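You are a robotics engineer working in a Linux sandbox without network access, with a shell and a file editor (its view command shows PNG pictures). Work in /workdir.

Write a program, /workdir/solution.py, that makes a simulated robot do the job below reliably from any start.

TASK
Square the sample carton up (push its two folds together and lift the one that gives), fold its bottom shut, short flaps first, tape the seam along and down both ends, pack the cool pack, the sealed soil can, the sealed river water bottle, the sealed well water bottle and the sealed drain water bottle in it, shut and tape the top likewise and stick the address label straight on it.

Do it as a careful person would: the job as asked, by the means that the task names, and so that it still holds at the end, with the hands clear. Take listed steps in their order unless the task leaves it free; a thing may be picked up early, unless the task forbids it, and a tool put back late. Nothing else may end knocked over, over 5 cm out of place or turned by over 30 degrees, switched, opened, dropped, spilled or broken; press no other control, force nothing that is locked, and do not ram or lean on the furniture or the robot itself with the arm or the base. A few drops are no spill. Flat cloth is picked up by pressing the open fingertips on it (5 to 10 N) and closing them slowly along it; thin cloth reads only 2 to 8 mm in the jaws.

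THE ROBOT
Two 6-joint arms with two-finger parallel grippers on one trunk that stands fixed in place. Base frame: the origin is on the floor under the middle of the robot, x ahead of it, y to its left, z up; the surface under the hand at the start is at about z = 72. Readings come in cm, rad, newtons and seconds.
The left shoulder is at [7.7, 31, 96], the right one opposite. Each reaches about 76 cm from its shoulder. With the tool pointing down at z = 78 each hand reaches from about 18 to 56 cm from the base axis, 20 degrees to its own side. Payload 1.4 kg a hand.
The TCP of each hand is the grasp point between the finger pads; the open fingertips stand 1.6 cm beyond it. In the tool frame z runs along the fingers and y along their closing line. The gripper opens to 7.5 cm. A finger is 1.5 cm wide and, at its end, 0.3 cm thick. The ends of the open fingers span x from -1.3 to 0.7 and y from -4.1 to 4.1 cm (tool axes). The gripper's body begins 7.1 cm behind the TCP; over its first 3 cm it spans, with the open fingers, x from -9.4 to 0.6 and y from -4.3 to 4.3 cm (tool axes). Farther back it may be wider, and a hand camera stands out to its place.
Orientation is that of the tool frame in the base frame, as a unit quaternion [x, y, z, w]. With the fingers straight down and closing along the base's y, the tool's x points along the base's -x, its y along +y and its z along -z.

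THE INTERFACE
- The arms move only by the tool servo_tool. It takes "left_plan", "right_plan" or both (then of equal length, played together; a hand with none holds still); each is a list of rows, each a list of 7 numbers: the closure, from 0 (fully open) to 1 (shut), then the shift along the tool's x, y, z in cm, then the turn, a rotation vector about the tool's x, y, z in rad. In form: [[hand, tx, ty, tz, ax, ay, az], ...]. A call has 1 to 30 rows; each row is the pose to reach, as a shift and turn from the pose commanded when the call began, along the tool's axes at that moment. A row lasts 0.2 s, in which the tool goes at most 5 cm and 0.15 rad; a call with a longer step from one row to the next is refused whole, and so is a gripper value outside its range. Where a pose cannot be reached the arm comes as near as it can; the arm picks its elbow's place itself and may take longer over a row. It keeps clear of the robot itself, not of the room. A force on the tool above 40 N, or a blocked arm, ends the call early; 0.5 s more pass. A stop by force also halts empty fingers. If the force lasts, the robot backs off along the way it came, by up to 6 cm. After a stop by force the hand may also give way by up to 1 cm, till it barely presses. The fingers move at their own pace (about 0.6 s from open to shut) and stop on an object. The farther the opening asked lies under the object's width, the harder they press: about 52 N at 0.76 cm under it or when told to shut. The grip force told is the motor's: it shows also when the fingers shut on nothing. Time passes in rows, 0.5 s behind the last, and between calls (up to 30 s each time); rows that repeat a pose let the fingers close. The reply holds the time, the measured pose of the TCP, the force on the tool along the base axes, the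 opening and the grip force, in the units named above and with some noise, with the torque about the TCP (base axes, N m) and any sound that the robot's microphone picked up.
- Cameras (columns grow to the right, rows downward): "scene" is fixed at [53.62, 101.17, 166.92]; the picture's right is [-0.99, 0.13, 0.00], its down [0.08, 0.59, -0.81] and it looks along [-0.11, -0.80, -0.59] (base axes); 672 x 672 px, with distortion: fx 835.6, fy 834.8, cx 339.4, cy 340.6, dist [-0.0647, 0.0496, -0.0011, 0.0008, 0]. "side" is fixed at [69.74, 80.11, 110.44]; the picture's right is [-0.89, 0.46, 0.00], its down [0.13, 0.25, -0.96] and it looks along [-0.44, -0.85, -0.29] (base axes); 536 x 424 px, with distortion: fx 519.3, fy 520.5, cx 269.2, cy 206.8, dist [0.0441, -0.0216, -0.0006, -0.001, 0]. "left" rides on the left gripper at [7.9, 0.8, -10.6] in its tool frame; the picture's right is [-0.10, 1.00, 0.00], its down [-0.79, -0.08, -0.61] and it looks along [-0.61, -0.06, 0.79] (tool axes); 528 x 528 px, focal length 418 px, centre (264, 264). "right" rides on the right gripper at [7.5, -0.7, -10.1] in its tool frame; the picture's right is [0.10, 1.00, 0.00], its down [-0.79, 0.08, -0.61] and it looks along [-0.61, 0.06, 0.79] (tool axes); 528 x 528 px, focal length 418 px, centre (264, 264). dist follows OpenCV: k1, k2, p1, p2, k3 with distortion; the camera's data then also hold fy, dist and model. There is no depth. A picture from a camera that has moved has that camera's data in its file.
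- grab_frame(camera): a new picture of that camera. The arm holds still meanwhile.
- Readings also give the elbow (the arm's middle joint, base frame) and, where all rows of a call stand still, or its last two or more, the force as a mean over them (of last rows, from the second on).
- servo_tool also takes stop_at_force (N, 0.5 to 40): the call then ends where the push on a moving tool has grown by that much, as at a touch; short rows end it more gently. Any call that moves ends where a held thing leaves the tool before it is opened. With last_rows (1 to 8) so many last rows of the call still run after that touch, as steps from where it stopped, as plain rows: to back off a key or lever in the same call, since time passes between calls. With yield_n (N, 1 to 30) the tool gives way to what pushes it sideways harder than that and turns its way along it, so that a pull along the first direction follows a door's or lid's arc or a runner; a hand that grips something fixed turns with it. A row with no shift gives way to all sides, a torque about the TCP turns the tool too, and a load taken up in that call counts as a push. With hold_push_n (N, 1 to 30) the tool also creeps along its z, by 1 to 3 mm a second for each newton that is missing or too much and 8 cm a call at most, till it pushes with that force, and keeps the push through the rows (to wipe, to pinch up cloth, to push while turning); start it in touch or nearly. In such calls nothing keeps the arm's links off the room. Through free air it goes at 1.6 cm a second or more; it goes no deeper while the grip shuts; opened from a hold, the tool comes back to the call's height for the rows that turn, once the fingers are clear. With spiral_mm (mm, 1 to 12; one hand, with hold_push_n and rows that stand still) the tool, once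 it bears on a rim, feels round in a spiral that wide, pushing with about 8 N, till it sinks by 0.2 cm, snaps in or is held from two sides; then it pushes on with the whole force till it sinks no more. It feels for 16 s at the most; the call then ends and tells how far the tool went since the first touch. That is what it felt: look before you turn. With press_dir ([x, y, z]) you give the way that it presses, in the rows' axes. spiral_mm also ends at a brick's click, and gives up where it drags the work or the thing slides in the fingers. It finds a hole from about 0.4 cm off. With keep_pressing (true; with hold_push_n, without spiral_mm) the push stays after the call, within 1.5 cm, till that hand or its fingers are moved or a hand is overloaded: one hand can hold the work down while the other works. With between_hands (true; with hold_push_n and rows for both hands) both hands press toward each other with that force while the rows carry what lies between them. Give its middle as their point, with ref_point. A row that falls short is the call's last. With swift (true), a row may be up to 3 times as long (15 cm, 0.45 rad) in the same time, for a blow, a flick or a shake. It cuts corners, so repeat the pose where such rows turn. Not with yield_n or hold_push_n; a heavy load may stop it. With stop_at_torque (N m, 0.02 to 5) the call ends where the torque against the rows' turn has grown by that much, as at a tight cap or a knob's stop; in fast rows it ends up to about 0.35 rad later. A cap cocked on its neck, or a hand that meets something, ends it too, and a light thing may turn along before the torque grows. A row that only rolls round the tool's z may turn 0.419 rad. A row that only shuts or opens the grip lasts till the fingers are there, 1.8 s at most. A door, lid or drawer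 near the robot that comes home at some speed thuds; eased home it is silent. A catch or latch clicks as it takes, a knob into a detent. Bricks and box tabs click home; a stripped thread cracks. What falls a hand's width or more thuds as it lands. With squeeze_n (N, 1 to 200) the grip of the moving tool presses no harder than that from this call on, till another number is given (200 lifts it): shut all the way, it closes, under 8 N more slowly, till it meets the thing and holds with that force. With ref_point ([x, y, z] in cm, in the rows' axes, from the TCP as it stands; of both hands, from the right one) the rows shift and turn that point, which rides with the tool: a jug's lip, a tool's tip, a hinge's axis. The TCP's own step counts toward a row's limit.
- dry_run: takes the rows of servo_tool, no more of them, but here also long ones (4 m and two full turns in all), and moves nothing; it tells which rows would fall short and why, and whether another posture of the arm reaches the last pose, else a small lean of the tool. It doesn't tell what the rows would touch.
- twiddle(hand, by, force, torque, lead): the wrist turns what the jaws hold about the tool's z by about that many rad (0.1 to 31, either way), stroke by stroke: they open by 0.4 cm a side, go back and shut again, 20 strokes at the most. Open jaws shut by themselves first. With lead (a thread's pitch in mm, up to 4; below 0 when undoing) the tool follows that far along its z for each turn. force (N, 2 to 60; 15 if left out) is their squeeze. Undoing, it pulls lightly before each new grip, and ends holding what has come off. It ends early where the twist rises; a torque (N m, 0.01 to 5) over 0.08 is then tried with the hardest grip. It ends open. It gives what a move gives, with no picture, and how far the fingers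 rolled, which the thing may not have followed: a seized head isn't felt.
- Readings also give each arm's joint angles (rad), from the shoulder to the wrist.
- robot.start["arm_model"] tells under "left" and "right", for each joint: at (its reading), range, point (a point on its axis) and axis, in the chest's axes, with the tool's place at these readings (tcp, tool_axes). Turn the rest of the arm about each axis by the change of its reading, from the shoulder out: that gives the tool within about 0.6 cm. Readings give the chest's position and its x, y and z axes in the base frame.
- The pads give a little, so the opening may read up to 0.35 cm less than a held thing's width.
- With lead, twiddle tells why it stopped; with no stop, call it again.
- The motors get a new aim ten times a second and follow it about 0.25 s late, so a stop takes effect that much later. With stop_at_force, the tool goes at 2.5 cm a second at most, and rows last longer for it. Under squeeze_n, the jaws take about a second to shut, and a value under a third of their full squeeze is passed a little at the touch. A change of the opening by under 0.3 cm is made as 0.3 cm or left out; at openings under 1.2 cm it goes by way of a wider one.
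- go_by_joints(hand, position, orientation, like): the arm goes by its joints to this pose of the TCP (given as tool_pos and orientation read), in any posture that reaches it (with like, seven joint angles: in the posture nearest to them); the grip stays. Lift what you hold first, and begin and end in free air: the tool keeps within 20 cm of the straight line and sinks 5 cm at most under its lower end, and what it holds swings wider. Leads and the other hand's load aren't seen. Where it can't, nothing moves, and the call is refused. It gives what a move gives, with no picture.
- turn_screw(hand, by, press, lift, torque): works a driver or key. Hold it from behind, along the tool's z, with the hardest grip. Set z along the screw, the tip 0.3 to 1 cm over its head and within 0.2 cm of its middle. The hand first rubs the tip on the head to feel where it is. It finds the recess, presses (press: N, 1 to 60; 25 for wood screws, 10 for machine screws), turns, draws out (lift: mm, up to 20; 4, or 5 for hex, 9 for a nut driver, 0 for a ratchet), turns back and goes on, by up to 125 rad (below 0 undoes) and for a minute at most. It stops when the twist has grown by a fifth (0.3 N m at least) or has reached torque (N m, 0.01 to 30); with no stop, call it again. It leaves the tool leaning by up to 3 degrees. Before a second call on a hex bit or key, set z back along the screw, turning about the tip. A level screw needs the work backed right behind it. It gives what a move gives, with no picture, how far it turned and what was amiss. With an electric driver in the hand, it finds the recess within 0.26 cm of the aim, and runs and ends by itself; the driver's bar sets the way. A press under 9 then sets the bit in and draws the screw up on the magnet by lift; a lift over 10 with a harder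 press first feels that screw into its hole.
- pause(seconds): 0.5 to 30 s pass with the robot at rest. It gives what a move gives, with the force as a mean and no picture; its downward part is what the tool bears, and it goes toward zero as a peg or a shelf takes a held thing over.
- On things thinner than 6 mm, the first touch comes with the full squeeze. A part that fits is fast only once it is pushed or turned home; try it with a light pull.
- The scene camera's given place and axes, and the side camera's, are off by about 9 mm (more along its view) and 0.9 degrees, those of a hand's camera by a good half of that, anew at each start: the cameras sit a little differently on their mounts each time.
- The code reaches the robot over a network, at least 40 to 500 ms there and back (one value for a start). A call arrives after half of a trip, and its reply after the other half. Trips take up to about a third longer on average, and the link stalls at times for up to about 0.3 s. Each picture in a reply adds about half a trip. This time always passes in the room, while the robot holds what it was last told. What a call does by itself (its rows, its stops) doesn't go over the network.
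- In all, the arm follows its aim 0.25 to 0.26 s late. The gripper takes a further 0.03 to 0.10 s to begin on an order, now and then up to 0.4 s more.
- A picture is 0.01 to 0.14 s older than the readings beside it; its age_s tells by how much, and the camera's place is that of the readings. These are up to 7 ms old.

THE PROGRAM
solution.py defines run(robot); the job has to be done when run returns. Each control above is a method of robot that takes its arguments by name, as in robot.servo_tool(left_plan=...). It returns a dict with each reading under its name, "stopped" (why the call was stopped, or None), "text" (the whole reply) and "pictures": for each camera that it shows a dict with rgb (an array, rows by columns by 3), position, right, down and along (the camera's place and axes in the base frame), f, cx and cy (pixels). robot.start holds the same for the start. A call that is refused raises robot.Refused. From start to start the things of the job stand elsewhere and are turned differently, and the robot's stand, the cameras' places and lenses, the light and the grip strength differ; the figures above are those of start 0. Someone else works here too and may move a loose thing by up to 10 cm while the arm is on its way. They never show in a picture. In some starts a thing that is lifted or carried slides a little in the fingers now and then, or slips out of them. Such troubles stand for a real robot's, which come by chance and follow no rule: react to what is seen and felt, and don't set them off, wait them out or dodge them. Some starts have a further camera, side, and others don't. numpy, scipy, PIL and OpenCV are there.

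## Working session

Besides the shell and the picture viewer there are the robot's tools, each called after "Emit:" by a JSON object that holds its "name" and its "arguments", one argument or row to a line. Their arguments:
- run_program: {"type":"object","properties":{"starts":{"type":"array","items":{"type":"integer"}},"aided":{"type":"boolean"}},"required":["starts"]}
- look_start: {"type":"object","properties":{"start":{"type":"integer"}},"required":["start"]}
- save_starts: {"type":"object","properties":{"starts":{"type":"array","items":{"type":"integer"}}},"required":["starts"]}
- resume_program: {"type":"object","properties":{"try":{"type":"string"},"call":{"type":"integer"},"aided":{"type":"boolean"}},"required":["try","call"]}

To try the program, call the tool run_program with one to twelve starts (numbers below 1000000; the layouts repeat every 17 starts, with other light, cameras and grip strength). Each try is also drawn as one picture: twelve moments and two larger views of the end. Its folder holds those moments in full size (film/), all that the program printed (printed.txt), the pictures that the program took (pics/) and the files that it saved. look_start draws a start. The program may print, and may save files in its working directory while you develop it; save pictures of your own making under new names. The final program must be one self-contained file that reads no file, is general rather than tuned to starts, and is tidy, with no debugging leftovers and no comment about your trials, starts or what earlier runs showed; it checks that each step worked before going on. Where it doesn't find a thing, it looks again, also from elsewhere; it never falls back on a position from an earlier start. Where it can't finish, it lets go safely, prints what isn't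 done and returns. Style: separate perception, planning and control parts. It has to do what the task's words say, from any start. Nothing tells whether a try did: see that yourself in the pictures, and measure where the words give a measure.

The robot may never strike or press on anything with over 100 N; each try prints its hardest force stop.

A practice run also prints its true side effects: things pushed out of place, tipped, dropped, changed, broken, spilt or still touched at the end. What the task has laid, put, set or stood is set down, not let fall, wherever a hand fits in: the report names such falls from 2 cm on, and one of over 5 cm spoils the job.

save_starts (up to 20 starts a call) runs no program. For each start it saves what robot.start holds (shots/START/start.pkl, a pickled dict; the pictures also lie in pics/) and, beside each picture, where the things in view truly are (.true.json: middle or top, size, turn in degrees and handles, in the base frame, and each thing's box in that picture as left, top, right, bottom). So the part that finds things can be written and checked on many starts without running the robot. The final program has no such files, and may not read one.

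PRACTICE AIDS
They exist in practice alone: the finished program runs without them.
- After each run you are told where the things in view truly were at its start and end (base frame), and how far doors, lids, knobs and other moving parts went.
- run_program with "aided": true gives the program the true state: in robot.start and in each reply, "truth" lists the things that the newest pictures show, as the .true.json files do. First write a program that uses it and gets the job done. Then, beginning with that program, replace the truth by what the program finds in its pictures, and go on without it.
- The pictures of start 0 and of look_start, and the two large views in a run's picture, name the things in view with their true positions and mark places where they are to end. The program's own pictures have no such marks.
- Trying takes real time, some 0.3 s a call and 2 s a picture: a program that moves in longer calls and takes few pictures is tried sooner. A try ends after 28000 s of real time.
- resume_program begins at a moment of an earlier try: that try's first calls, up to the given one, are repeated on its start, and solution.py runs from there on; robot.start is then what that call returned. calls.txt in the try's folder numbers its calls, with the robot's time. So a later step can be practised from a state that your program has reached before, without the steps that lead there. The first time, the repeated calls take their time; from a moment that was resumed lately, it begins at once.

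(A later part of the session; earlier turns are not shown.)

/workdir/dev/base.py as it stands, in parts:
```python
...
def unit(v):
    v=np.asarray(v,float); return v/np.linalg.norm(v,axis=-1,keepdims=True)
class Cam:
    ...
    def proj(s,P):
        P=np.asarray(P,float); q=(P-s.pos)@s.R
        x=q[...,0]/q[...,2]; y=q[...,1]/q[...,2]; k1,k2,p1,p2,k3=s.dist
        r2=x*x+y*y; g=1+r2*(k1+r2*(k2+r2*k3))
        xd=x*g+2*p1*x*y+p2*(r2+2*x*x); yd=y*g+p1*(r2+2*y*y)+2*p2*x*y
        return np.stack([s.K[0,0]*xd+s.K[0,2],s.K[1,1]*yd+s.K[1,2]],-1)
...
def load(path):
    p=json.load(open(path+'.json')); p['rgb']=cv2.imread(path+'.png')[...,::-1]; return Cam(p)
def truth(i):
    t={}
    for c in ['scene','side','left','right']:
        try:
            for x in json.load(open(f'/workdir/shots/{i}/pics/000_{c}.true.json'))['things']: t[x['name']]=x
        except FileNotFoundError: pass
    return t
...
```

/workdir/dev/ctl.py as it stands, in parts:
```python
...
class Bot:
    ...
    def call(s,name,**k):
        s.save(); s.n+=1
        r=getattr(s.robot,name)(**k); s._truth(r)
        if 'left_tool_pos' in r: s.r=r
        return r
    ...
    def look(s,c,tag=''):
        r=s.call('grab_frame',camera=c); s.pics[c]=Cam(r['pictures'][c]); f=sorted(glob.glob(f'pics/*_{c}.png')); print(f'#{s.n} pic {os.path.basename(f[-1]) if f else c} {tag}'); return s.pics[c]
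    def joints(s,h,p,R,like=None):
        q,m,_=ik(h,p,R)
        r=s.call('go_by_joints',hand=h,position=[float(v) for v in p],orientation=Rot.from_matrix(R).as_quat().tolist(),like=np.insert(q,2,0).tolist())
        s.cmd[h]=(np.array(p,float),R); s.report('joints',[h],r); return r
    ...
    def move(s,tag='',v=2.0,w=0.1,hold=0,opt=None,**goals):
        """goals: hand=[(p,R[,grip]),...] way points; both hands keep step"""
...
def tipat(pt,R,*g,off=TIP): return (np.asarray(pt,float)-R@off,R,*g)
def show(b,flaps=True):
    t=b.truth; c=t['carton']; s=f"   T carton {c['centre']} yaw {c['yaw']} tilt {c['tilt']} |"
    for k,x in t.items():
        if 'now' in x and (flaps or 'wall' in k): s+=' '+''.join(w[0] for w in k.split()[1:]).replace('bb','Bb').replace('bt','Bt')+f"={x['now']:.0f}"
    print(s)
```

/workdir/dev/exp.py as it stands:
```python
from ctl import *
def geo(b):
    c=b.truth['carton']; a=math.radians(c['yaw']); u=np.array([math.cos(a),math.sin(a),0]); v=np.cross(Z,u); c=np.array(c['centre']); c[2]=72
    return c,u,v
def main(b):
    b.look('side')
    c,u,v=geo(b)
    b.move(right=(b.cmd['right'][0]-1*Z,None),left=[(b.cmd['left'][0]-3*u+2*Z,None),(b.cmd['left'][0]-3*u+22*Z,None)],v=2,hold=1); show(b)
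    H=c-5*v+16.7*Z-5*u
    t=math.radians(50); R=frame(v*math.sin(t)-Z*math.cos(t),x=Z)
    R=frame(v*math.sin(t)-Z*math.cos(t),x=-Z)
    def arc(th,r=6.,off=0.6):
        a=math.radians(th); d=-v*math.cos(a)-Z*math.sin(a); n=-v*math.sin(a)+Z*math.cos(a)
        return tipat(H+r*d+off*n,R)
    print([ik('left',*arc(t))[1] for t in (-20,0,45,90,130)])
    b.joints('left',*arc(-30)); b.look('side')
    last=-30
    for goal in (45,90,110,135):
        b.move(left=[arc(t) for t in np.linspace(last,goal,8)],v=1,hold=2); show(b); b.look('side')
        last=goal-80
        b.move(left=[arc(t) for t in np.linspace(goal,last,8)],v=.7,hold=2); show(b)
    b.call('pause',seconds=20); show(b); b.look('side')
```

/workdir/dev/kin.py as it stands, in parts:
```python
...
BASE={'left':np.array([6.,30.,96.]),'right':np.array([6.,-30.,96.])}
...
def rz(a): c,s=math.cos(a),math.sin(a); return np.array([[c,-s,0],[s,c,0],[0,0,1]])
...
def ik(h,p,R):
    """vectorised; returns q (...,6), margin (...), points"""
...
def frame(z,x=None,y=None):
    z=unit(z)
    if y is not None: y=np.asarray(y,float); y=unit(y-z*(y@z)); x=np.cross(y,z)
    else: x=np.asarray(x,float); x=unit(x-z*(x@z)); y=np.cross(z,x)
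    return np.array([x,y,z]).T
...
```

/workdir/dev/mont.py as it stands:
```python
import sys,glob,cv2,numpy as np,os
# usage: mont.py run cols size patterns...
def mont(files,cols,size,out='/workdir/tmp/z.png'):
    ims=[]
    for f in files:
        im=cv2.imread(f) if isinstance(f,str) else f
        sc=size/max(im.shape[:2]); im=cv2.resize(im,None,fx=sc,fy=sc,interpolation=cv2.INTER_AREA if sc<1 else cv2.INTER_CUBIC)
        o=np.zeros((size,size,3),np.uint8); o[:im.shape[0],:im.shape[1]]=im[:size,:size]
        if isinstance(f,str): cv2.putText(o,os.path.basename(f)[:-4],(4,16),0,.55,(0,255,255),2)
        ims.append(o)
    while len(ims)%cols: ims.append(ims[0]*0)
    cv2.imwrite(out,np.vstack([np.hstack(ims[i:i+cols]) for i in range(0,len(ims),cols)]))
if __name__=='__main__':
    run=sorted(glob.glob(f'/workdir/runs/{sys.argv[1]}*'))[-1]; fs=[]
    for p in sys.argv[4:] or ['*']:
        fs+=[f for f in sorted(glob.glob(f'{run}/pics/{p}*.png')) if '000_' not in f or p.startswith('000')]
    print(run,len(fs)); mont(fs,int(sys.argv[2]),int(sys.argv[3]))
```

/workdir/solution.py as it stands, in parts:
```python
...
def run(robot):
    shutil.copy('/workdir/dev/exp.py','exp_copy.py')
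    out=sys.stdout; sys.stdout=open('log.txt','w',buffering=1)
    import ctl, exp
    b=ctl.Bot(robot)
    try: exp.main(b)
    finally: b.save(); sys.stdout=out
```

Emit:
{"name": "resume_program", "arguments": {
  "try": "004_start7",
  "call": 25,
  "aided": true
}}

```text
start 7: the program ran to its end; ended at 83 s after 18 calls; force stops 0; side effects: pk carton right is still touched; pk carton back bottom is still touched; picture: runs/007_start7/film.png
truly, at the start (base frame, cm): sample carton middle [36.3, 14.1, 72.2], turned -70.0 degrees; cool pack middle [31.0, 35.9, 73.2], turned -28.0 degrees; sample carton inside top [32.1, 12.6, 80.3], turned -70.0 degrees; sealed soil can middle [43.6, 46.7, 73.6], turned -84.0 degrees; sealed river water bottle middle [56.0, 19.3, 75.8], turned 133.0 degrees; sealed well water bottle middle [48.2, 33.5, 75.8], turned 167.0 degrees; sealed drain water bottle middle [55.4, 54.7, 75.8], turned 44.0 degrees; address label middle [58.8, 42.0, 79.5], turned -82.0 degrees; red tape gun middle [44.2, -27.6, 74.9], turned 10.0 degrees; sample carton right bottom flap middle [34.6, -7.2, 72.5], turned to -0.0 degrees (shut 90.0, open 0.0); sample carton back bottom flap middle [33.1, -4.0, 73.1], turned to 0.0 degrees (shut 90.0, open 0.0); sample carton right wall middle [42.9, -4.3, 72.5], turned to 2.0 degrees (shut 90.0, open 0.0); sample carton back wall middle [41.7, -1.0, 73.1], turned to 178.0 degrees (shut 90.0, open 0.0)
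truly, at the end (base frame, cm): sample carton middle [36.3, 14.4, 72.2], turned -71.0 degrees; cool pack middle [31.0, 35.9, 73.2], turned -28.0 degrees; sealed soil can middle [43.6, 46.7, 73.6], turned -84.0 degrees; sealed river water bottle middle [56.0, 19.3, 75.8], turned 133.0 degrees; sealed well water bottle middle [48.2, 33.5, 75.8], turned 167.0 degrees; sealed drain water bottle middle [55.4, 54.7, 75.8], turned 44.0 degrees; address label middle [58.8, 42.0, 79.5], turned -82.0 degrees; sample carton back bottom flap middle [28.4, 11.7, 86.2], turned to 35.9 degrees (shut 90.0, open 0.0); sample carton left bottom flap middle [24.2, 22.6, 80.4], turned to 0.0 degrees (shut 90.0, open 0.0); sample carton right wall middle [40.0, 3.3, 80.4], turned to 89.8 degrees (shut 90.0, open 0.0); sample carton right top flap middle [48.3, 6.1, 80.3], turned to -0.0 degrees (shut 90.0, open 0.0); sample carton back wall middle [36.3, 14.4, 88.5], turned to 90.2 degrees (shut 90.0, open 0.0); sample carton right bottom flap middle [31.7, 0.5, 80.3], turned to -0.0 degrees (shut 90.0, open 0.0); sample carton left wall middle [32.5, 25.4, 80.4], turned to 89.8 degrees (shut 90.0, open 0.0); sample carton front bottom flap middle [27.6, 11.5, 72.2], turned to 0.1 degrees (shut 90.0, open 0.0); sample carton back top flap middle [44.9, 17.3, 88.5], turned to 0.0 degrees (shut 90.0, open 0.0)
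truly, parts that move: sample carton right bottom flap turns from 90 (shut) to 0 (open) degrees: -0 at the start, -0 to -0 on the way, -0 at the end; sample carton back bottom flap turns from 90 (shut) to 0 (open) degrees: 0 at the start, 0 to 36.1 on the way, 35.9 at the end; sample carton right wall turns from 90 (shut) to 0 (open) degrees: 2 at the start, 2 to 89.8 on the way, 89.8 at the end; sample carton back wall turns from 90 (shut) to 0 (open) degrees: 178 at the start, 90.2 to 178 on the way, 90.2 at the end; sample carton left wall turns from 90 (shut) to 0 (open) degrees: 89.3 at the start, 89.3 to 89.8 on the way, 89.8 at the end; sample carton left bottom flap turns from 90 (shut) to 0 (open) degrees: 0 at the start, 0 to 0 on the way, 0 at the end; sample carton left top flap turns from 90 (shut) to 0 (open) degrees: 0 at the start, 0 to 0 on the way, 0 at the end; sample carton right top flap turns from 90 (shut) to 0 (open) degrees: -0 at the start, -0 to -0 on the way, -0 at the end
```

```bash
cd /workdir; dev/lg; python3 dev/mont.py 0 4 420
```

```text
/workdir/runs/007_start7
resumed 004 25 t 37.2 37.2
#26 pic 033_side.png 
#27  R p41.5,2.4,89.5 d0.9,0.0,2.2 a3 F2,-1,5 g0.0 | L p31.1,28.3,94.7 d-0.3,0.1,-0.6 a1 F0,0,-0 g0.0 
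   T carton [36.1, 14.2, 72.2] yaw -70.0 tilt 0 | rbf=-0 Bbf=-0 rw=89 bw=91 lw=89 ltf=0 lbf=0 ftf=0 fbf=0 Btf=0 rtf=-0
[np.float64(0.6258764171305802), np.float64(0.5931173350447791), np.float64(0.4778097108614472), np.float64(0.401882304569249), np.float64(0.43496985479443584)]
#28 joints L p24.2,15.1,93.4 d0.1,-0.2,0.1 a1 F1,1,0 g0.0 
#29 pic 037_side.png 
#30  L p24.2,15.2,86.5 d-0.1,-0.2,0.5 a1 F-4,-1,5 g0.0 
   T carton [36.1, 14.2, 72.2] yaw -70.0 tilt 0 | rbf=-0 Bbf=36 rw=90 bw=90 lw=90 ltf=0 lbf=0 ftf=0 fbf=0 Btf=0 rtf=-0
#31 pic 040_side.png 
#32  L p24.4,15.6,93.5 d-0.0,0.2,-0.3 a1 F-1,-0,-2 g0.0 
   T carton [36.1, 14.2, 72.2] yaw -70.0 tilt 0 | rbf=-0 Bbf=16 rw=90 bw=90 lw=90 ltf=0 lbf=0 ftf=0 fbf=0 Btf=0 rtf=-0
#33  L p24.1,15.2,86.6 d-4.0,-1.6,2.8 a1 F-3,1,5 g0.0 
    ! left hand out of reach, approached as far as the arm can: row 11 (row 11: the arm would meet the robot's body; short by 1.1 cm and 0.0 rad)
   T carton [36.1, 14.3, 72.2] yaw -70.0 tilt 0 | rbf=-0 Bbf=35 rw=90 bw=90 lw=90 ltf=0 lbf=0 ftf=0 fbf=0 Btf=0 rtf=-0
#34 pic 044_side.png 
#35  L p24.2,15.2,86.6 d1.1,0.3,-2.8 a1 F-3,-1,4 g0.0 
    ! left hand out of reach, approached as far as the arm can: row 1 (row 1: the arm would meet the robot's body; short by 0.6 cm and 0.0 rad)
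   T carton [36.2, 14.3, 72.2] yaw -71.0 tilt 0 | rbf=-0 Bbf=35 rw=90 bw=90 lw=90 ltf=0 lbf=0 ftf=0 fbf=0 Btf=0 rtf=-0
#36  L p24.1,15.4,86.5 d-6.1,-2.0,2.6 a0 F-3,-0,6 g0.0 
    ! left hand out of reach, approached as far as the arm can: row 9 (row 9: the arm would meet the robot's body; short by 0.7 cm and 0.0 rad)
   T carton [36.2, 14.4, 72.2] yaw -71.0 tilt 0 | rbf=-0 Bbf=34 rw=90 bw=90 lw=90 ltf=0 lbf=0 ftf=0 fbf=0 Btf=0 rtf=-0
#37 pic 047_side.png 
#38  L p24.2,15.4,86.4 d0.7,0.3,-0.9 a0 F-4,-0,4 g0.0 
    ! left hand out of reach, approached as far as the arm can: row 1 (row 1: the arm would meet the robot's body; short by 0.4 cm and 0.0 rad)
   T carton [36.2, 14.4, 72.2] yaw -71.0 tilt 0 | rbf=-0 Bbf=36 rw=90 bw=90 lw=90 ltf=0 lbf=0 ftf=0 fbf=0 Btf=0 rtf=-0
#39  L p24.1,15.4,86.6 d-8.3,-2.8,1.4 a0 F-3,-1,4 g0.0 
    ! left hand out of reach, approached as far as the arm can: row 4 (row 4: the arm would meet the robot's body; short by 0.6 cm and 0.0 rad)
   T carton [36.2, 14.4, 72.2] yaw -71.0 tilt 0 | rbf=-0 Bbf=34 rw=90 bw=90 lw=90 ltf=0 lbf=0 ftf=0 fbf=0 Btf=0 rtf=-0
#40 pic 051_side.png 
#41  L p24.2,15.4,86.4 d-0.8,-0.2,1.2 a0 F-4,-0,4 g0.0 
    ! left hand out of reach, approached as far as the arm can: row 1 (row 1: the arm would meet the robot's body; short by 0.5 cm and 0.0 rad)
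   T carton [36.2, 14.4, 72.2] yaw -71.0 tilt 0 | rbf=-0 Bbf=36 rw=90 bw=90 lw=90 ltf=0 lbf=0 ftf=0 fbf=0 Btf=0 rtf=-0
   T carton [36.3, 14.4, 72.2] yaw -71.0 tilt 0 | rbf=-0 Bbf=36 rw=90 bw=90 lw=90 ltf=0 lbf=0 ftf=0 fbf=0 Btf=0 rtf=-0
#43 pic 055_side.png 
/workdir/runs/007_start7 7
```

```bash
cd /workdir; python3 - <<'E'
s=open('dev/exp.py').read()
s=s.replace("R=frame(v*math.sin(t)-Z*math.cos(t),x=-Z)","t=math.radians(58); R=frame(v*math.sin(t)-Z*math.cos(t),x=u)").replace("H=c-5*v+16.7*Z-5*u","H=c-5*v+16.7*Z+0*u").replace("(45,90,110,135)","(70,100,125,150)").replace("show(b)","show(b,0); print('     flap',b.truth['carton back bottom flap']['now'])").replace("; b.look('side')\n        last","\n        last")
s=s.replace("b.joints('left',*arc(-30)); b.look('side')","b.joints('left',*arc(-30))").replace("R=frame(v*math.sin(t)-Z*math.cos(t),x=u)","R=frame(v*math.sin(t)-Z*math.cos(t),x=u)")
open('dev/exp.py','w').write(s)
E
```

```text
(no output)
```

Emit:
{"name": "resume_program", "arguments": {
  "try": "004_start7",
  "call": 25,
  "aided": true
}}

```text
start 7: the program crashed; ended at 41 s after 3 calls; force stops 0; side effects: pk carton right is still touched; picture: runs/008_start7/film.png
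truly, at the start (base frame, cm): sample carton middle [36.3, 14.1, 72.2], turned -70.0 degrees; cool pack middle [31.0, 35.9, 73.2], turned -28.0 degrees; sample carton inside top [32.1, 12.6, 80.3], turned -70.0 degrees; sealed soil can middle [43.6, 46.7, 73.6], turned -84.0 degrees; sealed river water bottle middle [56.0, 19.3, 75.8], turned 133.0 degrees; sealed well water bottle middle [48.2, 33.5, 75.8], turned 167.0 degrees; sealed drain water bottle middle [55.4, 54.7, 75.8], turned 44.0 degrees; address label middle [58.8, 42.0, 79.5], turned -82.0 degrees; red tape gun middle [44.2, -27.6, 74.9], turned 10.0 degrees; sample carton right bottom flap middle [34.6, -7.2, 72.5], turned to -0.0 degrees (shut 90.0, open 0.0); sample carton back bottom flap middle [33.1, -4.0, 73.1], turned to 0.0 degrees (shut 90.0, open 0.0); sample carton right wall middle [42.9, -4.3, 72.5], turned to 2.0 degrees (shut 90.0, open 0.0); sample carton back wall middle [41.7, -1.0, 73.1], turned to 178.0 degrees (shut 90.0, open 0.0)
truly, at the end (base frame, cm): sample carton middle [35.9, 14.5, 72.2], turned -70.0 degrees; cool pack middle [31.0, 35.9, 73.2], turned -28.0 degrees; sealed soil can middle [43.6, 46.7, 73.6], turned -84.0 degrees; sealed river water bottle middle [56.0, 19.3, 75.8], turned 133.0 degrees; sealed well water bottle middle [48.2, 33.5, 75.8], turned 167.0 degrees; sealed drain water bottle middle [55.4, 54.7, 75.8], turned 44.0 degrees; address label middle [58.8, 42.0, 79.5], turned -82.0 degrees; sample carton right wall middle [39.9, 3.3, 80.4], turned to 88.2 degrees (shut 90.0, open 0.0); sample carton right top flap middle [48.1, 6.3, 80.3], turned to -0.0 degrees (shut 90.0, open 0.0); sample carton back wall middle [36.0, 14.1, 88.5], turned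 to 91.8 degrees (shut 90.0, open 0.0); sample carton right bottom flap middle [31.7, 0.3, 80.3], turned to -0.0 degrees (shut 90.0, open 0.0); sample carton left wall middle [32.0, 25.3, 80.4], turned to 88.2 degrees (shut 90.0, open 0.0); sample carton back top flap middle [44.6, 17.2, 88.5], turned to 0.0 degrees (shut 90.0, open 0.0); sample carton back bottom flap middle [27.4, 11.0, 88.5], turned to -0.0 degrees (shut 90.0, open 0.0); sample carton left top flap middle [40.2, 28.3, 80.4], turned to 0.0 degrees (shut 90.0, open 0.0); sample carton left bottom flap middle [23.7, 22.3, 80.4], turned to 0.0 degrees (shut 90.0, open 0.0)
truly, parts that move: sample carton right bottom flap turns from 90 (shut) to 0 (open) degrees: -0 at the start, -0 to -0 on the way, -0 at the end; sample carton back bottom flap turns from 90 (shut) to 0 (open) degrees: 0 at the start, 0 to 0 on the way, -0 at the end; sample carton right wall turns from 90 (shut) to 0 (open) degrees: 2 at the start, 2 to 89.3 on the way, 88.2 at the end; sample carton back wall turns from 90 (shut) to 0 (open) degrees: 178 at the start, 90.7 to 178 on the way, 91.8 at the end; sample carton left wall turns from 90 (shut) to 0 (open) degrees: 89.3 at the start, 88.2 to 89.3 on the way, 88.2 at the end; sample carton left bottom flap turns from 90 (shut) to 0 (open) degrees: 0 at the start, 0 to 0 on the way, 0 at the end; sample carton left top flap turns from 90 (shut) to 0 (open) degrees: 0 at the start, 0 to 0 on the way, 0 at the end; sample carton right top flap turns from 90 (shut) to 0 (open) degrees: -0 at the start, -0 to -0 on the way, -0 at the end
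Traceback (most recent call last):
  File "solution.py", line 8, in run
    try: exp.main(b)
         ~~~~~~~~^^^
  File "/workdir/dev/exp.py", line 16, in main
    b.joints('left',*arc(-30))
    ~~~~~~~~^^^^^^^^^^^^^^^^^^
  File "/workdir/dev/ctl.py", line 34, in joints
    r=s.call('go_by_joints',hand=h,position=[float(v) for v in p],orientation=Rot.from_matrix(R).as_quat().tolist(),like=np.insert(q,2,0).tolist())
  File "/workdir/dev/ctl.py", line 23, in call
    r=getattr(s.robot,name)(**k); s._truth(r)
Refused: it found no way there; nothing moved
```

```bash
cd /workdir; dev/lg
```

```text
/workdir/runs/008_start7
resumed 004 25 t 37.2 37.2
#26 pic 033_side.png 
#27  R p41.5,2.5,89.5 d0.8,0.1,2.2 a3 F1,-1,5 g0.0 | L p31.1,28.4,94.6 d-0.3,0.2,-0.7 a2 F0,0,-0 g0.0 
   T carton [35.9, 14.5, 72.2] yaw -70.0 tilt 0 | rw=88 bw=92 lw=88
     flap -0.0
[np.float64(-0.8555099592736983), np.float64(-0.8060118348856706), np.float64(-0.9241744268755556), np.float64(-0.8671536209919068), np.float64(-0.5488696524751027)]
```

```bash
cd /workdir; sed -i 's/-Z\*math.cos(t),x=u)/-Z*math.cos(t),x=-u)/; s/16.7\*Z+0\*u/16.7*Z-4*u/' dev/exp.py; python3 - <<'E'
import sys; sys.path.insert(0,'dev')
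from ctl import *
a=math.radians(-70); u=np.array([math.cos(a),math.sin(a),0]); v=np.cross(Z,u); c=np.array([36,14.4,72])
H=c-5*v+16.7*Z-4*u
t=math.radians(58); R=frame(v*math.sin(t)-Z*math.cos(t),x=-u)
for th in (-30,0,45,90,130,150):
    a=math.radians(th); d=-v*math.cos(a)-Z*math.sin(a); n=-v*math.sin(a)+Z*math.cos(a)
    p,_=tipat(H+6*d+.6*n,R); q,m,pts=ik('left',p,R); print(p,m,pts[3],p+R@[9,0,-12])
E
```

```text
[24.09 14.22 93.07] 0.531554825545578 [ 12.34   5.26 101.88] [11.45 19.19 99.43]
[23.05 13.84 90.15] 0.539568807742385 [11.31  4.88 98.96] [10.41 18.82 96.51]
[24.31 14.29 85.73] 0.5302325196771251 [12.56  5.34 94.54] [11.67 19.27 92.09]
[28.13 15.69 83.55] 0.5278767466570473 [16.38  6.73 92.36] [15.49 20.66 89.91]
[31.88 17.05 84.57] 0.5527474652062363 [20.14  8.09 93.38] [19.24 22.03 90.92]
[33.29 17.57 86.03] 0.5593026177207618 [21.55  8.61 94.84] [20.65 22.54 92.39]
```

Emit:
{"name": "resume_program", "arguments": {
  "try": "004_start7",
  "call": 25,
  "aided": true
}}

```text
start 7: the program ran to its end; ended at 97 s after 13 calls; force stops 0; side effects: none; picture: runs/009_start7/film.png
truly, at the start (base frame, cm): sample carton middle [36.3, 14.1, 72.2], turned -70.0 degrees; cool pack middle [31.0, 35.9, 73.2], turned -28.0 degrees; sample carton inside top [32.1, 12.6, 80.3], turned -70.0 degrees; sealed soil can middle [43.6, 46.7, 73.6], turned -84.0 degrees; sealed river water bottle middle [56.0, 19.3, 75.8], turned 133.0 degrees; sealed well water bottle middle [48.2, 33.5, 75.8], turned 167.0 degrees; sealed drain water bottle middle [55.4, 54.7, 75.8], turned 44.0 degrees; address label middle [58.8, 42.0, 79.5], turned -82.0 degrees; red tape gun middle [44.2, -27.6, 74.9], turned 10.0 degrees; sample carton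 right bottom flap middle [34.6, -7.2, 72.5], turned to -0.0 degrees (shut 90.0, open 0.0); sample carton back bottom flap middle [33.1, -4.0, 73.1], turned to 0.0 degrees (shut 90.0, open 0.0); sample carton right wall middle [42.9, -4.3, 72.5], turned to 2.0 degrees (shut 90.0, open 0.0); sample carton back wall middle [41.7, -1.0, 73.1], turned to 178.0 degrees (shut 90.0, open 0.0)
truly, at the end (base frame, cm): sample carton middle [33.5, 18.3, 72.2], turned -63.0 degrees; cool pack middle [30.9, 36.1, 73.2], turned -27.0 degrees; sample carton inside top [29.6, 16.3, 80.3], turned -63.0 degrees; sealed soil can middle [43.6, 46.7, 73.6], turned -84.0 degrees; sealed river water bottle middle [56.0, 19.3, 75.8], turned 133.0 degrees; sealed well water bottle middle [48.2, 33.5, 75.8], turned 167.0 degrees; sealed drain water bottle middle [55.4, 54.7, 75.8], turned 44.0 degrees; address label middle [58.8, 42.0, 79.5], turned -82.0 degrees; sample carton back wall middle [39.6, 6.5, 81.4], turned to 146.3 degrees (shut 90.0, open 0.0); sample carton left bottom flap middle [23.5, 18.7, 77.0], turned to 0.0 degrees (shut 90.0, open 0.0); sample carton back bottom flap middle [31.5, 2.3, 81.4], turned to 0.0 degrees (shut 90.0, open 0.0); sample carton left wall middle [31.3, 22.7, 77.0], turned to 33.7 degrees (shut 90.0, open 0.0); sample carton front bottom flap middle [25.4, 14.1, 72.2], turned to 0.7 degrees (shut 90.0, open 0.0); sample carton back top flap middle [47.7, 10.6, 81.4], turned to 0.0 degrees (shut 90.0, open 0.0); sample carton right bottom flap middle [34.1, -1.9, 76.6], turned to -0.0 degrees (shut 90.0, open 0.0); sample carton right top flap middle [49.7, 6.1, 76.6], turned to -0.0 degrees (shut 90.0, open 0.0)
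truly, parts that move: sample carton right bottom flap turns from 90 (shut) to 0 (open) degrees: -0 at the start, -0 to -0 on the way, -0 at the end; sample carton back bottom flap turns from 90 (shut) to 0 (open) degrees: 0 at the start, 0 to 0 on the way, 0 at the end; sample carton right wall turns from 90 (shut) to 0 (open) degrees: 2 at the start, 2 to 89.3 on the way, 33.7 at the end; sample carton back wall turns from 90 (shut) to 0 (open) degrees: 178 at the start, 90.7 to 178 on the way, 146.3 at the end; sample carton left wall turns from 90 (shut) to 0 (open) degrees: 89.3 at the start, 33.7 to 89.3 on the way, 33.7 at the end; sample carton left bottom flap turns from 90 (shut) to 0 (open) degrees: 0 at the start, 0 to 0 on the way, 0 at the end; sample carton left top flap turns from 90 (shut) to 0 (open) degrees: 0 at the start, 0 to 0.1 on the way, 0.1 at the end; sample carton right top flap turns from 90 (shut) to 0 (open) degrees: -0 at the start, -0 to -0 on the way, -0 at the end
```

```bash
cd /workdir; dev/lg
```

```text
/workdir/runs/009_start7
resumed 004 25 t 37.2 37.2
#26 pic 033_side.png 
#27  R p41.5,2.5,89.5 d0.8,0.0,2.2 a3 F1,-1,5 g0.0 | L p31.0,28.4,94.6 d-0.3,0.2,-0.7 a2 F0,0,-0 g0.0 
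   T carton [35.9, 14.6, 72.2] yaw -70.0 tilt 0 | rw=88 bw=92 lw=88
     flap 0.0
[np.float64(0.5315304364908795), np.float64(0.5353323680576212), np.float64(0.5275792579343426), np.float64(0.5307544713810413), np.float64(0.5426834881574978)]
#28 joints L p24.3,14.0,93.2 d0.0,-0.2,0.2 a1 F1,1,1 g0.0 
#29  L p26.2,14.7,84.1 d-0.2,-0.3,-0.0 a1 F-1,-0,1 g0.0 
   T carton [33.5, 18.3, 72.2] yaw -63.0 tilt 0 | rw=34 bw=146 lw=34
     flap 0.0
#30  L p23.3,14.3,90.8 d-0.2,0.3,-0.4 a1 F-0,-0,-1 g0.0 
   T carton [33.5, 18.3, 72.2] yaw -63.0 tilt 0 | rw=34 bw=146 lw=34
     flap 0.0
#31  L p29.0,15.8,83.5 d-0.3,-0.2,-0.1 a0 F-1,-1,0 g0.0 
   T carton [33.5, 18.3, 72.2] yaw -63.0 tilt 0 | rw=34 bw=146 lw=34
     flap 0.0
#32  L p23.3,14.3,87.8 d-0.1,0.4,-0.3 a1 F1,0,-2 g0.0 
   T carton [33.5, 18.3, 72.2] yaw -63.0 tilt 0 | rw=34 bw=146 lw=34
     flap 0.0
#33  L p31.6,16.6,84.2 d-0.1,-0.2,-0.1 a1 F-1,-2,-1 g0.0 
   T carton [33.5, 18.3, 72.2] yaw -63.0 tilt 0 | rw=34 bw=146 lw=34
     flap 0.0
#34  L p24.5,14.7,85.3 d-0.0,0.4,-0.5 a1 F0,0,-1 g0.0 
   T carton [33.5, 18.3, 72.2] yaw -63.0 tilt 0 | rw=34 bw=146 lw=34
     flap 0.0
#35  L p33.5,17.5,86.0 d-0.0,0.1,-0.0 a1 F-0,-2,-1 g0.0 
   T carton [33.5, 18.3, 72.2] yaw -63.0 tilt 0 | rw=34 bw=146 lw=34
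     flap 0.0
#36  L p26.4,15.1,84.0 d-0.1,0.1,-0.1 a1 F1,3,1 g0.0 
   T carton [33.5, 18.3, 72.2] yaw -63.0 tilt 0 | rw=34 bw=146 lw=34
     flap 0.0
   T carton [33.5, 18.3, 72.2] yaw -63.0 tilt 0 | rw=34 bw=146 lw=34
     flap 0.0
#38 pic 051_side.png 
```

```bash
cd /workdir; cat > dev/exp.py <<'E'
from ctl import *
def geo(b):
    c=b.truth['carton']; a=math.radians(c['yaw']); u=np.array([math.cos(a),math.sin(a),0]); v=np.cross(Z,u); c=np.array(c['centre']); c[2]=72
    return c,u,v
def main(b):
    b.look('side')
    c,u,v=geo(b)
    b.move(left=[(b.cmd['left'][0]-3*u+2*Z,None),(b.cmd['left'][0]-3*u+22*Z,None)],v=2,hold=1); show(b,0)
    t=math.radians(25); R=frame(v*math.sin(t)-Z*math.cos(t),x=-v)
    def top(th,dz,du=0):
        a=math.radians(th); return tipat(c+(du+16*math.cos(a))*u+(0.6+16*math.sin(a)+dz)*Z,R)
    b.move(left=[top(90,5,-7),top(90,3,-3)],v=2,hold=1); b.move(left=top(90,-1.5,-3),v=.6,hold=2); show(b,0)
    b.move(right=[(b.cmd['right'][0]+4*u+1*Z,None),(b.cmd['right'][0]+14*u+4*Z,None)],v=1,hold=1); show(b,0)
    for th in (110,130,150,165):
        b.move(left=[top(t,-1.2,-3) for t in np.linspace(th-20,th,4)],v=.7,hold=1); show(b,0)
    b.look('side')
    for th in (150,135,120,105,90):
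        b.move(left=[top(t,0.3,-3) for t in np.linspace(th+15,th,3)],v=.7,hold=1); show(b,0)
    b.move(left=top(90,5,-3),v=.5,hold=1); show(b,0)
    b.call('pause',seconds=20); show(b,0); b.look('side')
E
```

```text
(no output)
```

Emit:
{"name": "resume_program", "arguments": {
  "try": "004_start7",
  "call": 25,
  "aided": true
}}

```text
start 7: the program ran to its end; ended at 97 s after 18 calls; force stops 0; side effects: none; picture: runs/010_start7/film.png
truly, at the start (base frame, cm): sample carton middle [36.3, 14.1, 72.2], turned -70.0 degrees; cool pack middle [31.0, 35.9, 73.2], turned -28.0 degrees; sample carton inside top [32.1, 12.6, 80.3], turned -70.0 degrees; sealed soil can middle [43.6, 46.7, 73.6], turned -84.0 degrees; sealed river water bottle middle [56.0, 19.3, 75.8], turned 133.0 degrees; sealed well water bottle middle [48.2, 33.5, 75.8], turned 167.0 degrees; sealed drain water bottle middle [55.4, 54.7, 75.8], turned 44.0 degrees; address label middle [58.8, 42.0, 79.5], turned -82.0 degrees; red tape gun middle [44.2, -27.6, 74.9], turned 10.0 degrees; sample carton right bottom flap middle [34.6, -7.2, 72.5], turned to -0.0 degrees (shut 90.0, open 0.0); sample carton back bottom flap middle [33.1, -4.0, 73.1], turned to 0.0 degrees (shut 90.0, open 0.0); sample carton right wall middle [42.9, -4.3, 72.5], turned to 2.0 degrees (shut 90.0, open 0.0); sample carton back wall middle [41.7, -1.0, 73.1], turned to 178.0 degrees (shut 90.0, open 0.0)
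truly, at the end (base frame, cm): sample carton middle [38.0, 9.5, 81.4], turned -62.0 degrees; cool pack middle [31.0, 35.9, 73.2], turned -28.0 degrees; sample carton inside top [37.1, 1.7, 86.3], turned -62.0 degrees; sealed soil can middle [43.6, 46.7, 73.6], turned -84.0 degrees; sealed river water bottle middle [56.0, 19.3, 75.8], turned 133.0 degrees; sealed well water bottle middle [48.2, 33.5, 75.8], turned 167.0 degrees; sealed drain water bottle middle [55.4, 54.7, 75.8], turned 44.0 degrees; address label middle [58.8, 42.0, 79.5], turned -82.0 degrees; sample carton left wall middle [38.5, 8.5, 90.9], turned to 52.9 degrees (shut 90.0, open 0.0); sample carton back wall middle [45.6, -4.9, 81.7], turned to 127.1 degrees (shut 90.0, open 0.0); sample carton back bottom flap middle [37.6, -9.2, 81.7], turned to -0.0 degrees (shut 90.0, open 0.0); sample carton left top flap middle [46.2, 12.6, 90.9], turned to 0.0 degrees (shut 90.0, open 0.0); sample carton left bottom flap middle [30.8, 4.3, 90.9], turned to 0.0 degrees (shut 90.0, open 0.0); sample carton back top flap middle [53.7, -0.5, 81.7], turned to 0.0 degrees (shut 90.0, open 0.0); sample carton front top flap middle [46.0, 13.8, 81.4], turned to 0.0 degrees (shut 90.0, open 0.0); sample carton front bottom flap middle [29.9, 5.2, 81.4], turned to 0.3 degrees (shut 90.0, open 0.0)
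truly, parts that move: sample carton right bottom flap turns from 90 (shut) to 0 (open) degrees: -0 at the start, -0 to -0 on the way, -0 at the end; sample carton back bottom flap turns from 90 (shut) to 0 (open) degrees: 0 at the start, 0 to 0 on the way, -0 at the end; sample carton right wall turns from 90 (shut) to 0 (open) degrees: 2 at the start, 2 to 135 on the way, 135 at the end; sample carton back wall turns from 90 (shut) to 0 (open) degrees: 178 at the start, 45 to 178 on the way, 127.1 at the end; sample carton left wall turns from 90 (shut) to 0 (open) degrees: 89.3 at the start, 52.4 to 135 on the way, 52.9 at the end; sample carton left bottom flap turns from 90 (shut) to 0 (open) degrees: 0 at the start, 0 to 0 on the way, 0 at the end; sample carton left top flap turns from 90 (shut) to 0 (open) degrees: 0 at the start, 0 to 0 on the way, 0 at the end; sample carton right top flap turns from 90 (shut) to 0 (open) degrees: -0 at the start, -0 to -0 on the way, -0 at the end
```

```bash
cd /workdir; dev/lg
```

```text
/workdir/runs/010_start7
resumed 004 25 t 37.2 37.2
#26 pic 033_side.png 
#27  L p31.0,28.6,94.5 d-0.3,0.4,-0.8 a2 F-0,1,-1 g0.0 
   T carton [34.2, 20.7, 84.7] yaw -69.0 tilt 49 | rw=96 bw=84 lw=96
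#28  L p33.9,18.6,93.7 d-0.8,1.7,0.6 a3 F-1,4,4 g0.0 
#29  L p35.1,17.0,89.9 d0.5,0.1,1.3 a2 F-1,1,7 g0.0 
   T carton [36.3, 13.4, 83.5] yaw -60.0 tilt 83 | rw=135 bw=45 lw=135
#30  R p45.1,-10.9,92.5 d-0.1,-0.0,0.2 a1 F-4,-0,-1 g0.0 
   T carton [36.4, 13.3, 83.7] yaw -62.0 tilt 81 | rw=135 bw=99 lw=81
#31  L p32.6,21.9,88.2 d-0.2,-0.1,0.3 a1 F0,-0,3 g0.0 
   T carton [35.2, 15.7, 82.9] yaw -62.0 tilt 67 | rw=135 bw=113 lw=67
#32  L p31.1,26.6,85.3 d-0.2,0.0,0.1 a1 F0,0,0 g0.0 
   T carton [34.5, 18.0, 81.4] yaw -64.0 tilt 52 | rw=135 bw=127 lw=53
#33  L p30.3,30.0,81.2 d0.1,0.0,0.3 a1 F1,-0,1 g0.0 
   T carton [34.1, 19.4, 79.2] yaw -65.0 tilt 38 | rw=135 bw=128 lw=52
#34  L p30.1,30.8,79.4 d0.4,-0.7,2.3 a1 F-0,0,1 g0.0 
    ! left hand out of reach, approached as far as the arm can: row 8 (row 8: the arm would meet the robot's body; short by 0.4 cm and 0.0 rad)
   T carton [34.3, 19.6, 77.9] yaw -66.0 tilt 30 | rw=135 bw=128 lw=52
#35 pic 046_side.png 
#36  L p30.0,30.8,79.3 d-0.1,0.9,-3.1 a1 F1,-2,2 g0.0 
    ! left hand out of reach, approached as far as the arm can: row 1 (row 1: the arm would meet the robot's body; short by 0.5 cm and 0.0 rad)
   T carton [34.3, 19.6, 77.9] yaw -66.0 tilt 30 | rw=135 bw=128 lw=52
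#37  L p30.4,27.9,85.1 d-0.6,0.4,-0.6 a1 F0,2,-1 g0.0 
   T carton [34.4, 18.6, 78.3] yaw -64.0 tilt 32 | rw=135 bw=127 lw=53
#38  L p31.6,24.7,87.9 d-0.5,0.3,-0.4 a1 F-2,2,0 g0.0 
   T carton [35.3, 16.3, 79.7] yaw -64.0 tilt 41 | rw=135 bw=127 lw=53
#39  L p32.9,21.0,89.6 d-0.4,0.2,-0.3 a1 F-1,2,-1 g0.0 
   T carton [36.5, 13.3, 80.6] yaw -63.0 tilt 47 | rw=135 bw=127 lw=53
#40  L p34.2,17.1,90.3 d-0.5,0.3,-0.0 a1 F-2,1,-1 g0.0 
   T carton [38.0, 9.5, 81.4] yaw -62.0 tilt 53 | rw=135 bw=127 lw=53
#41  L p34.4,17.1,94.5 d-0.3,0.2,-0.6 a1 F-0,1,-1 g0.0 
   T carton [38.0, 9.5, 81.4] yaw -62.0 tilt 53 | rw=135 bw=127 lw=53
   T carton [38.0, 9.5, 81.4] yaw -62.0 tilt 53 | rw=135 bw=127 lw=53
#43 pic 057_side.png 
```

```bash
cd /workdir
python3 - <<'E'
import sys; sys.path.insert(0,'dev')
from kin import *
def gunview(c,z,ctr,yaw,res=0.03,rng=(-17,17,-8,8)):
    R=rz(math.radians(yaw)); A,B=np.meshgrid(np.arange(rng[0],rng[1],res),np.arange(rng[3],rng[2],-res))
    P=np.array([*ctr,z])+A[...,None]*R[:,0]+B[...,None]*R[:,1]
    uv=c.proj(P).astype(np.float32); o=cv2.remap(np.ascontiguousarray(c.rgb[...,::-1]),uv[...,0],uv[...,1],cv2.INTER_CUBIC)
    o=(255*(o/255.)**0.7).astype(np.uint8)
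    for k in range(rng[0]+1,rng[1],2):
        x=int((k-rng[0])/res); cv2.line(o,(x,0),(x,9999),(255,200,0),1); cv2.putText(o,str(k),(x+2,12),0,.4,(0,0,255))
    for k in range(rng[2],rng[3],2):
        y=int((rng[3]-k)/res); cv2.line(o,(0,y),(9999,y),(255,200,0),1); cv2.putText(o,str(k),(2,y-2),0,.4,(0,0,255))
    return o
a=gunview(load('shots/9/pics/000_scene'),77.3,(49.2,-32.6),10)
b=gunview(load('shots/7/pics/000_right'),77.3,(44.2,-27.6),10)
im=cv2.imread('runs/003_start9/pics/019_right.png')[60:330,290:440]; im=cv2.resize((255*(im/255.)**0.55).astype(np.uint8),None,fx=4,fy=4,interpolation=cv2.INTER_CUBIC)
o=np.vstack([a,b]); im=cv2.resize(im,(600,o.shape[0]))
cv2.imwrite('tmp/z.png',np.hstack([o,im]))
E
```

```text
(no output)
```

View /workdir/tmp/z.png

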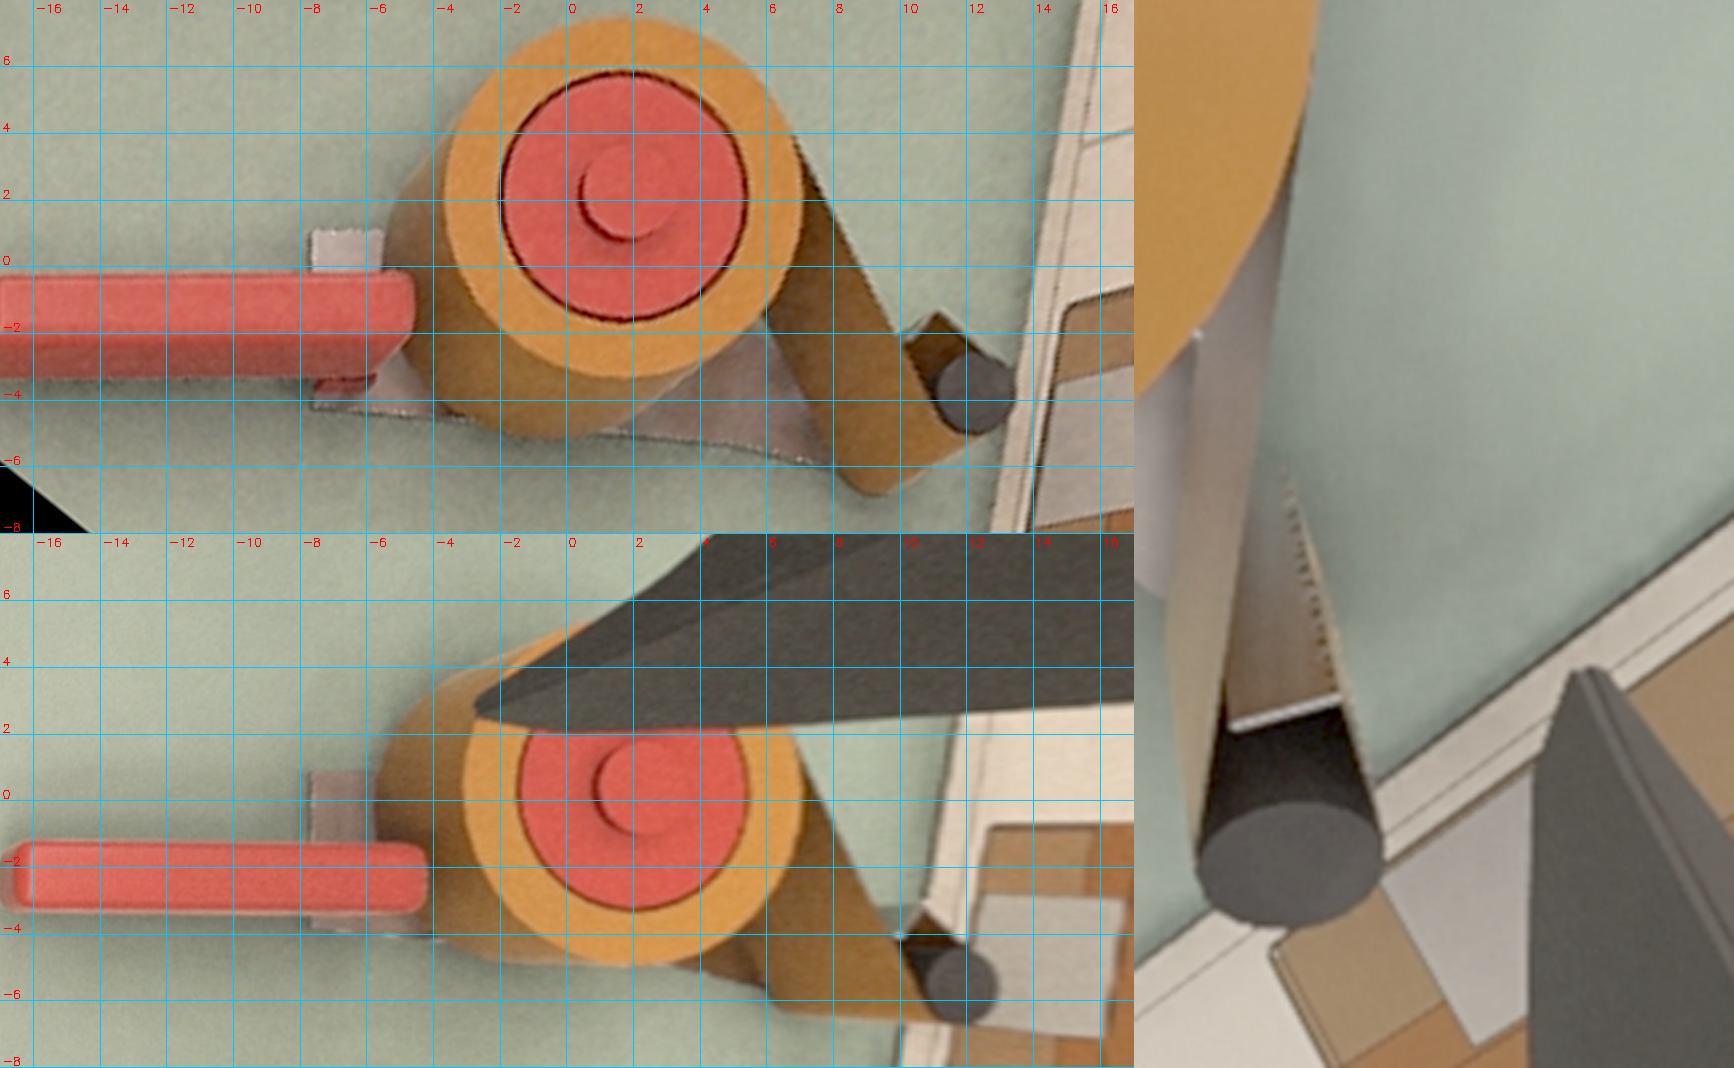

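```bash
cd /workdir
cat > dev/col.py <<'E'
from kin import *
Z=np.array([0,0,1.])
# x, y beyond the half gap, z, radius
FING=np.array([[.1,.2,1.15,.5],[-.1,.3,.2,.75],[-1.4,.3,-.3,.6],[-.3,.5,-1.2,1.],[-2.4,.5,-1.4,.9],[-.6,.9,-2.9,1.4],[-3,.8,-3,1.3],[-5.2,.8,-3.4,1.1],[-7.3,1.,-4.4,1.1],
 [-.8,1.4,-5,1.7],[-3.5,1.4,-5,1.7],[-6.2,1.4,-5.4,1.6],[-8.4,1.5,-5.2,1.3],[-.9,2.,-6.6,1.7],[-8,2.,-6.4,1.6]])
BODY=np.array([[x,y,-7.6,1.9] for x in (-1,-4.4,-7.8) for y in (-3,0,3)]+[[-8,0,-10.3,2],[-4.4,0,-11,3.1],[-4.4,0,-14,3.1],[-4.4,0,-17,3.3],[1,0,-12.2,.9],[4.5,0,-12.2,.9],[8.2,0,-12.,1.9]])
RAD=np.r_[FING[:,3],FING[:,3],BODY[:,3],[3.3,3.3,3.5,4.]+[3.2]*5+[4.5]+[3.3]*4]
NF=2*len(FING); NH=NF+len(BODY)
def spheres(h,p,R,gap=0.):
    p=np.asarray(p,float); q,m,(S,E,P,W)=ik(h,p,R); R=np.broadcast_to(R,W.shape+(3,))
    f=FING[:,:3]+[0,gap/2,0]; loc=np.vstack([f,f*[1,-1,1],BODY[:,:3]])
    hand=np.broadcast_to(p,W.shape)[...,None,:]+np.einsum('...ij,kj->...ki',R,loc)
    d=(W-P)/L3; n=unit(np.cross(Z,S-BASE[h])); up=np.cross(d,n); fa=unit(P-E); K=E+6*unit(np.cross(fa,n)*24.5+fa*6)
    arm=[W+3.5*up,W+6.5*up,(W+P)/2+2*up,P]+[P+(K-P)*t for t in (.2,.4,.6,.8,1)]+[E]+[E+(S-E)*t for t in (.2,.4,.6,.8)]
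    return np.concatenate([hand,np.stack(arm,-2)],-2),m
def box(c,half,R=np.eye(3)): return ('box',np.array(c,float),np.array(half,float),R)
def cyl(c,r,z0,z1): return ('cyl',np.array([c[0],c[1],(z0+z1)/2]),np.array([r,(z1-z0)/2]),None)
def sdf(o,P):
    k,c,half,R=o
    d=np.abs((P-c)@R)-half if k=='box' else np.stack([np.hypot(P[...,0]-c[0],P[...,1]-c[1]),np.abs(P[...,2]-c[2])],-1)-half
    return np.linalg.norm(np.maximum(d,0),axis=-1)+np.minimum(d.max(-1),0)
BEAM=box([3.5,0,86.75],[11,40.5,2.5])
TRUNK=[BEAM,cyl([-1,0],6.5,0,85),cyl([-4,0],2.5,85,170),cyl([6,30],4.5,85,99),cyl([6,-30],4.5,85,99)]
def clear(S,obs,sel=slice(None)):
    return np.min([(sdf(o,S[...,sel,:])-RAD[sel]).min(-1) for o in obs],0)
def self_clear(S): return np.minimum(clear(S,TRUNK[:3]),clear(S,TRUNK[3:],slice(0,NH+6)))
def pair_clear(A,B): return (np.linalg.norm(A[...,:,None,:]-B[...,None,:,:],axis=-1)-RAD[:,None]-RAD).min((-1,-2))
def draw_box(im,c,o,col=(0,255,255)):
    _,cc,half,R=o; P=np.array([[x,y,z] for x in (-1,1) for y in (-1,1) for z in (-1,1)])*half@R.T+cc
    for i in range(8):
        for j in (1,2,4):
            if not i&j: cv2.polylines(im,[np.int32(c.proj(np.linspace(P[i],P[i|j],6)))],False,col,1)
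E
python3 - <<'E'
import sys; sys.path.insert(0,'dev')
from col import *
ims=[]
for i in (10,14,8):
    c=load(f'shots/{i}/pics/000_scene'); s=pickle.load(open(f'shots/{i}/start.pkl','rb')); im=(255*(c.rgb[...,::-1]/255.)**.7).astype(np.uint8).copy()
    draw_box(im,c,BEAM)
    for o in TRUNK[1:3]: draw_box(im,c,box(o[1],[o[2][0],o[2][0],o[2][1]]),(0,255,0))
    for h in BASE:
        S,m=spheres(h,s[h+'_tool_pos'],Rot.from_quat(s[h+'_orientation']).as_matrix(),7.5)
        for p,r in zip(S,RAD): cv2.circle(im,tuple(np.int32(c.proj(p))),int(r*c.K[0,0]/((p-c.pos)@c.R[:,2])),(0,0,255),1)
    ims.append(im)
cv2.imwrite('tmp/z.png',np.hstack(ims))
E
```

```text
(no output)
```

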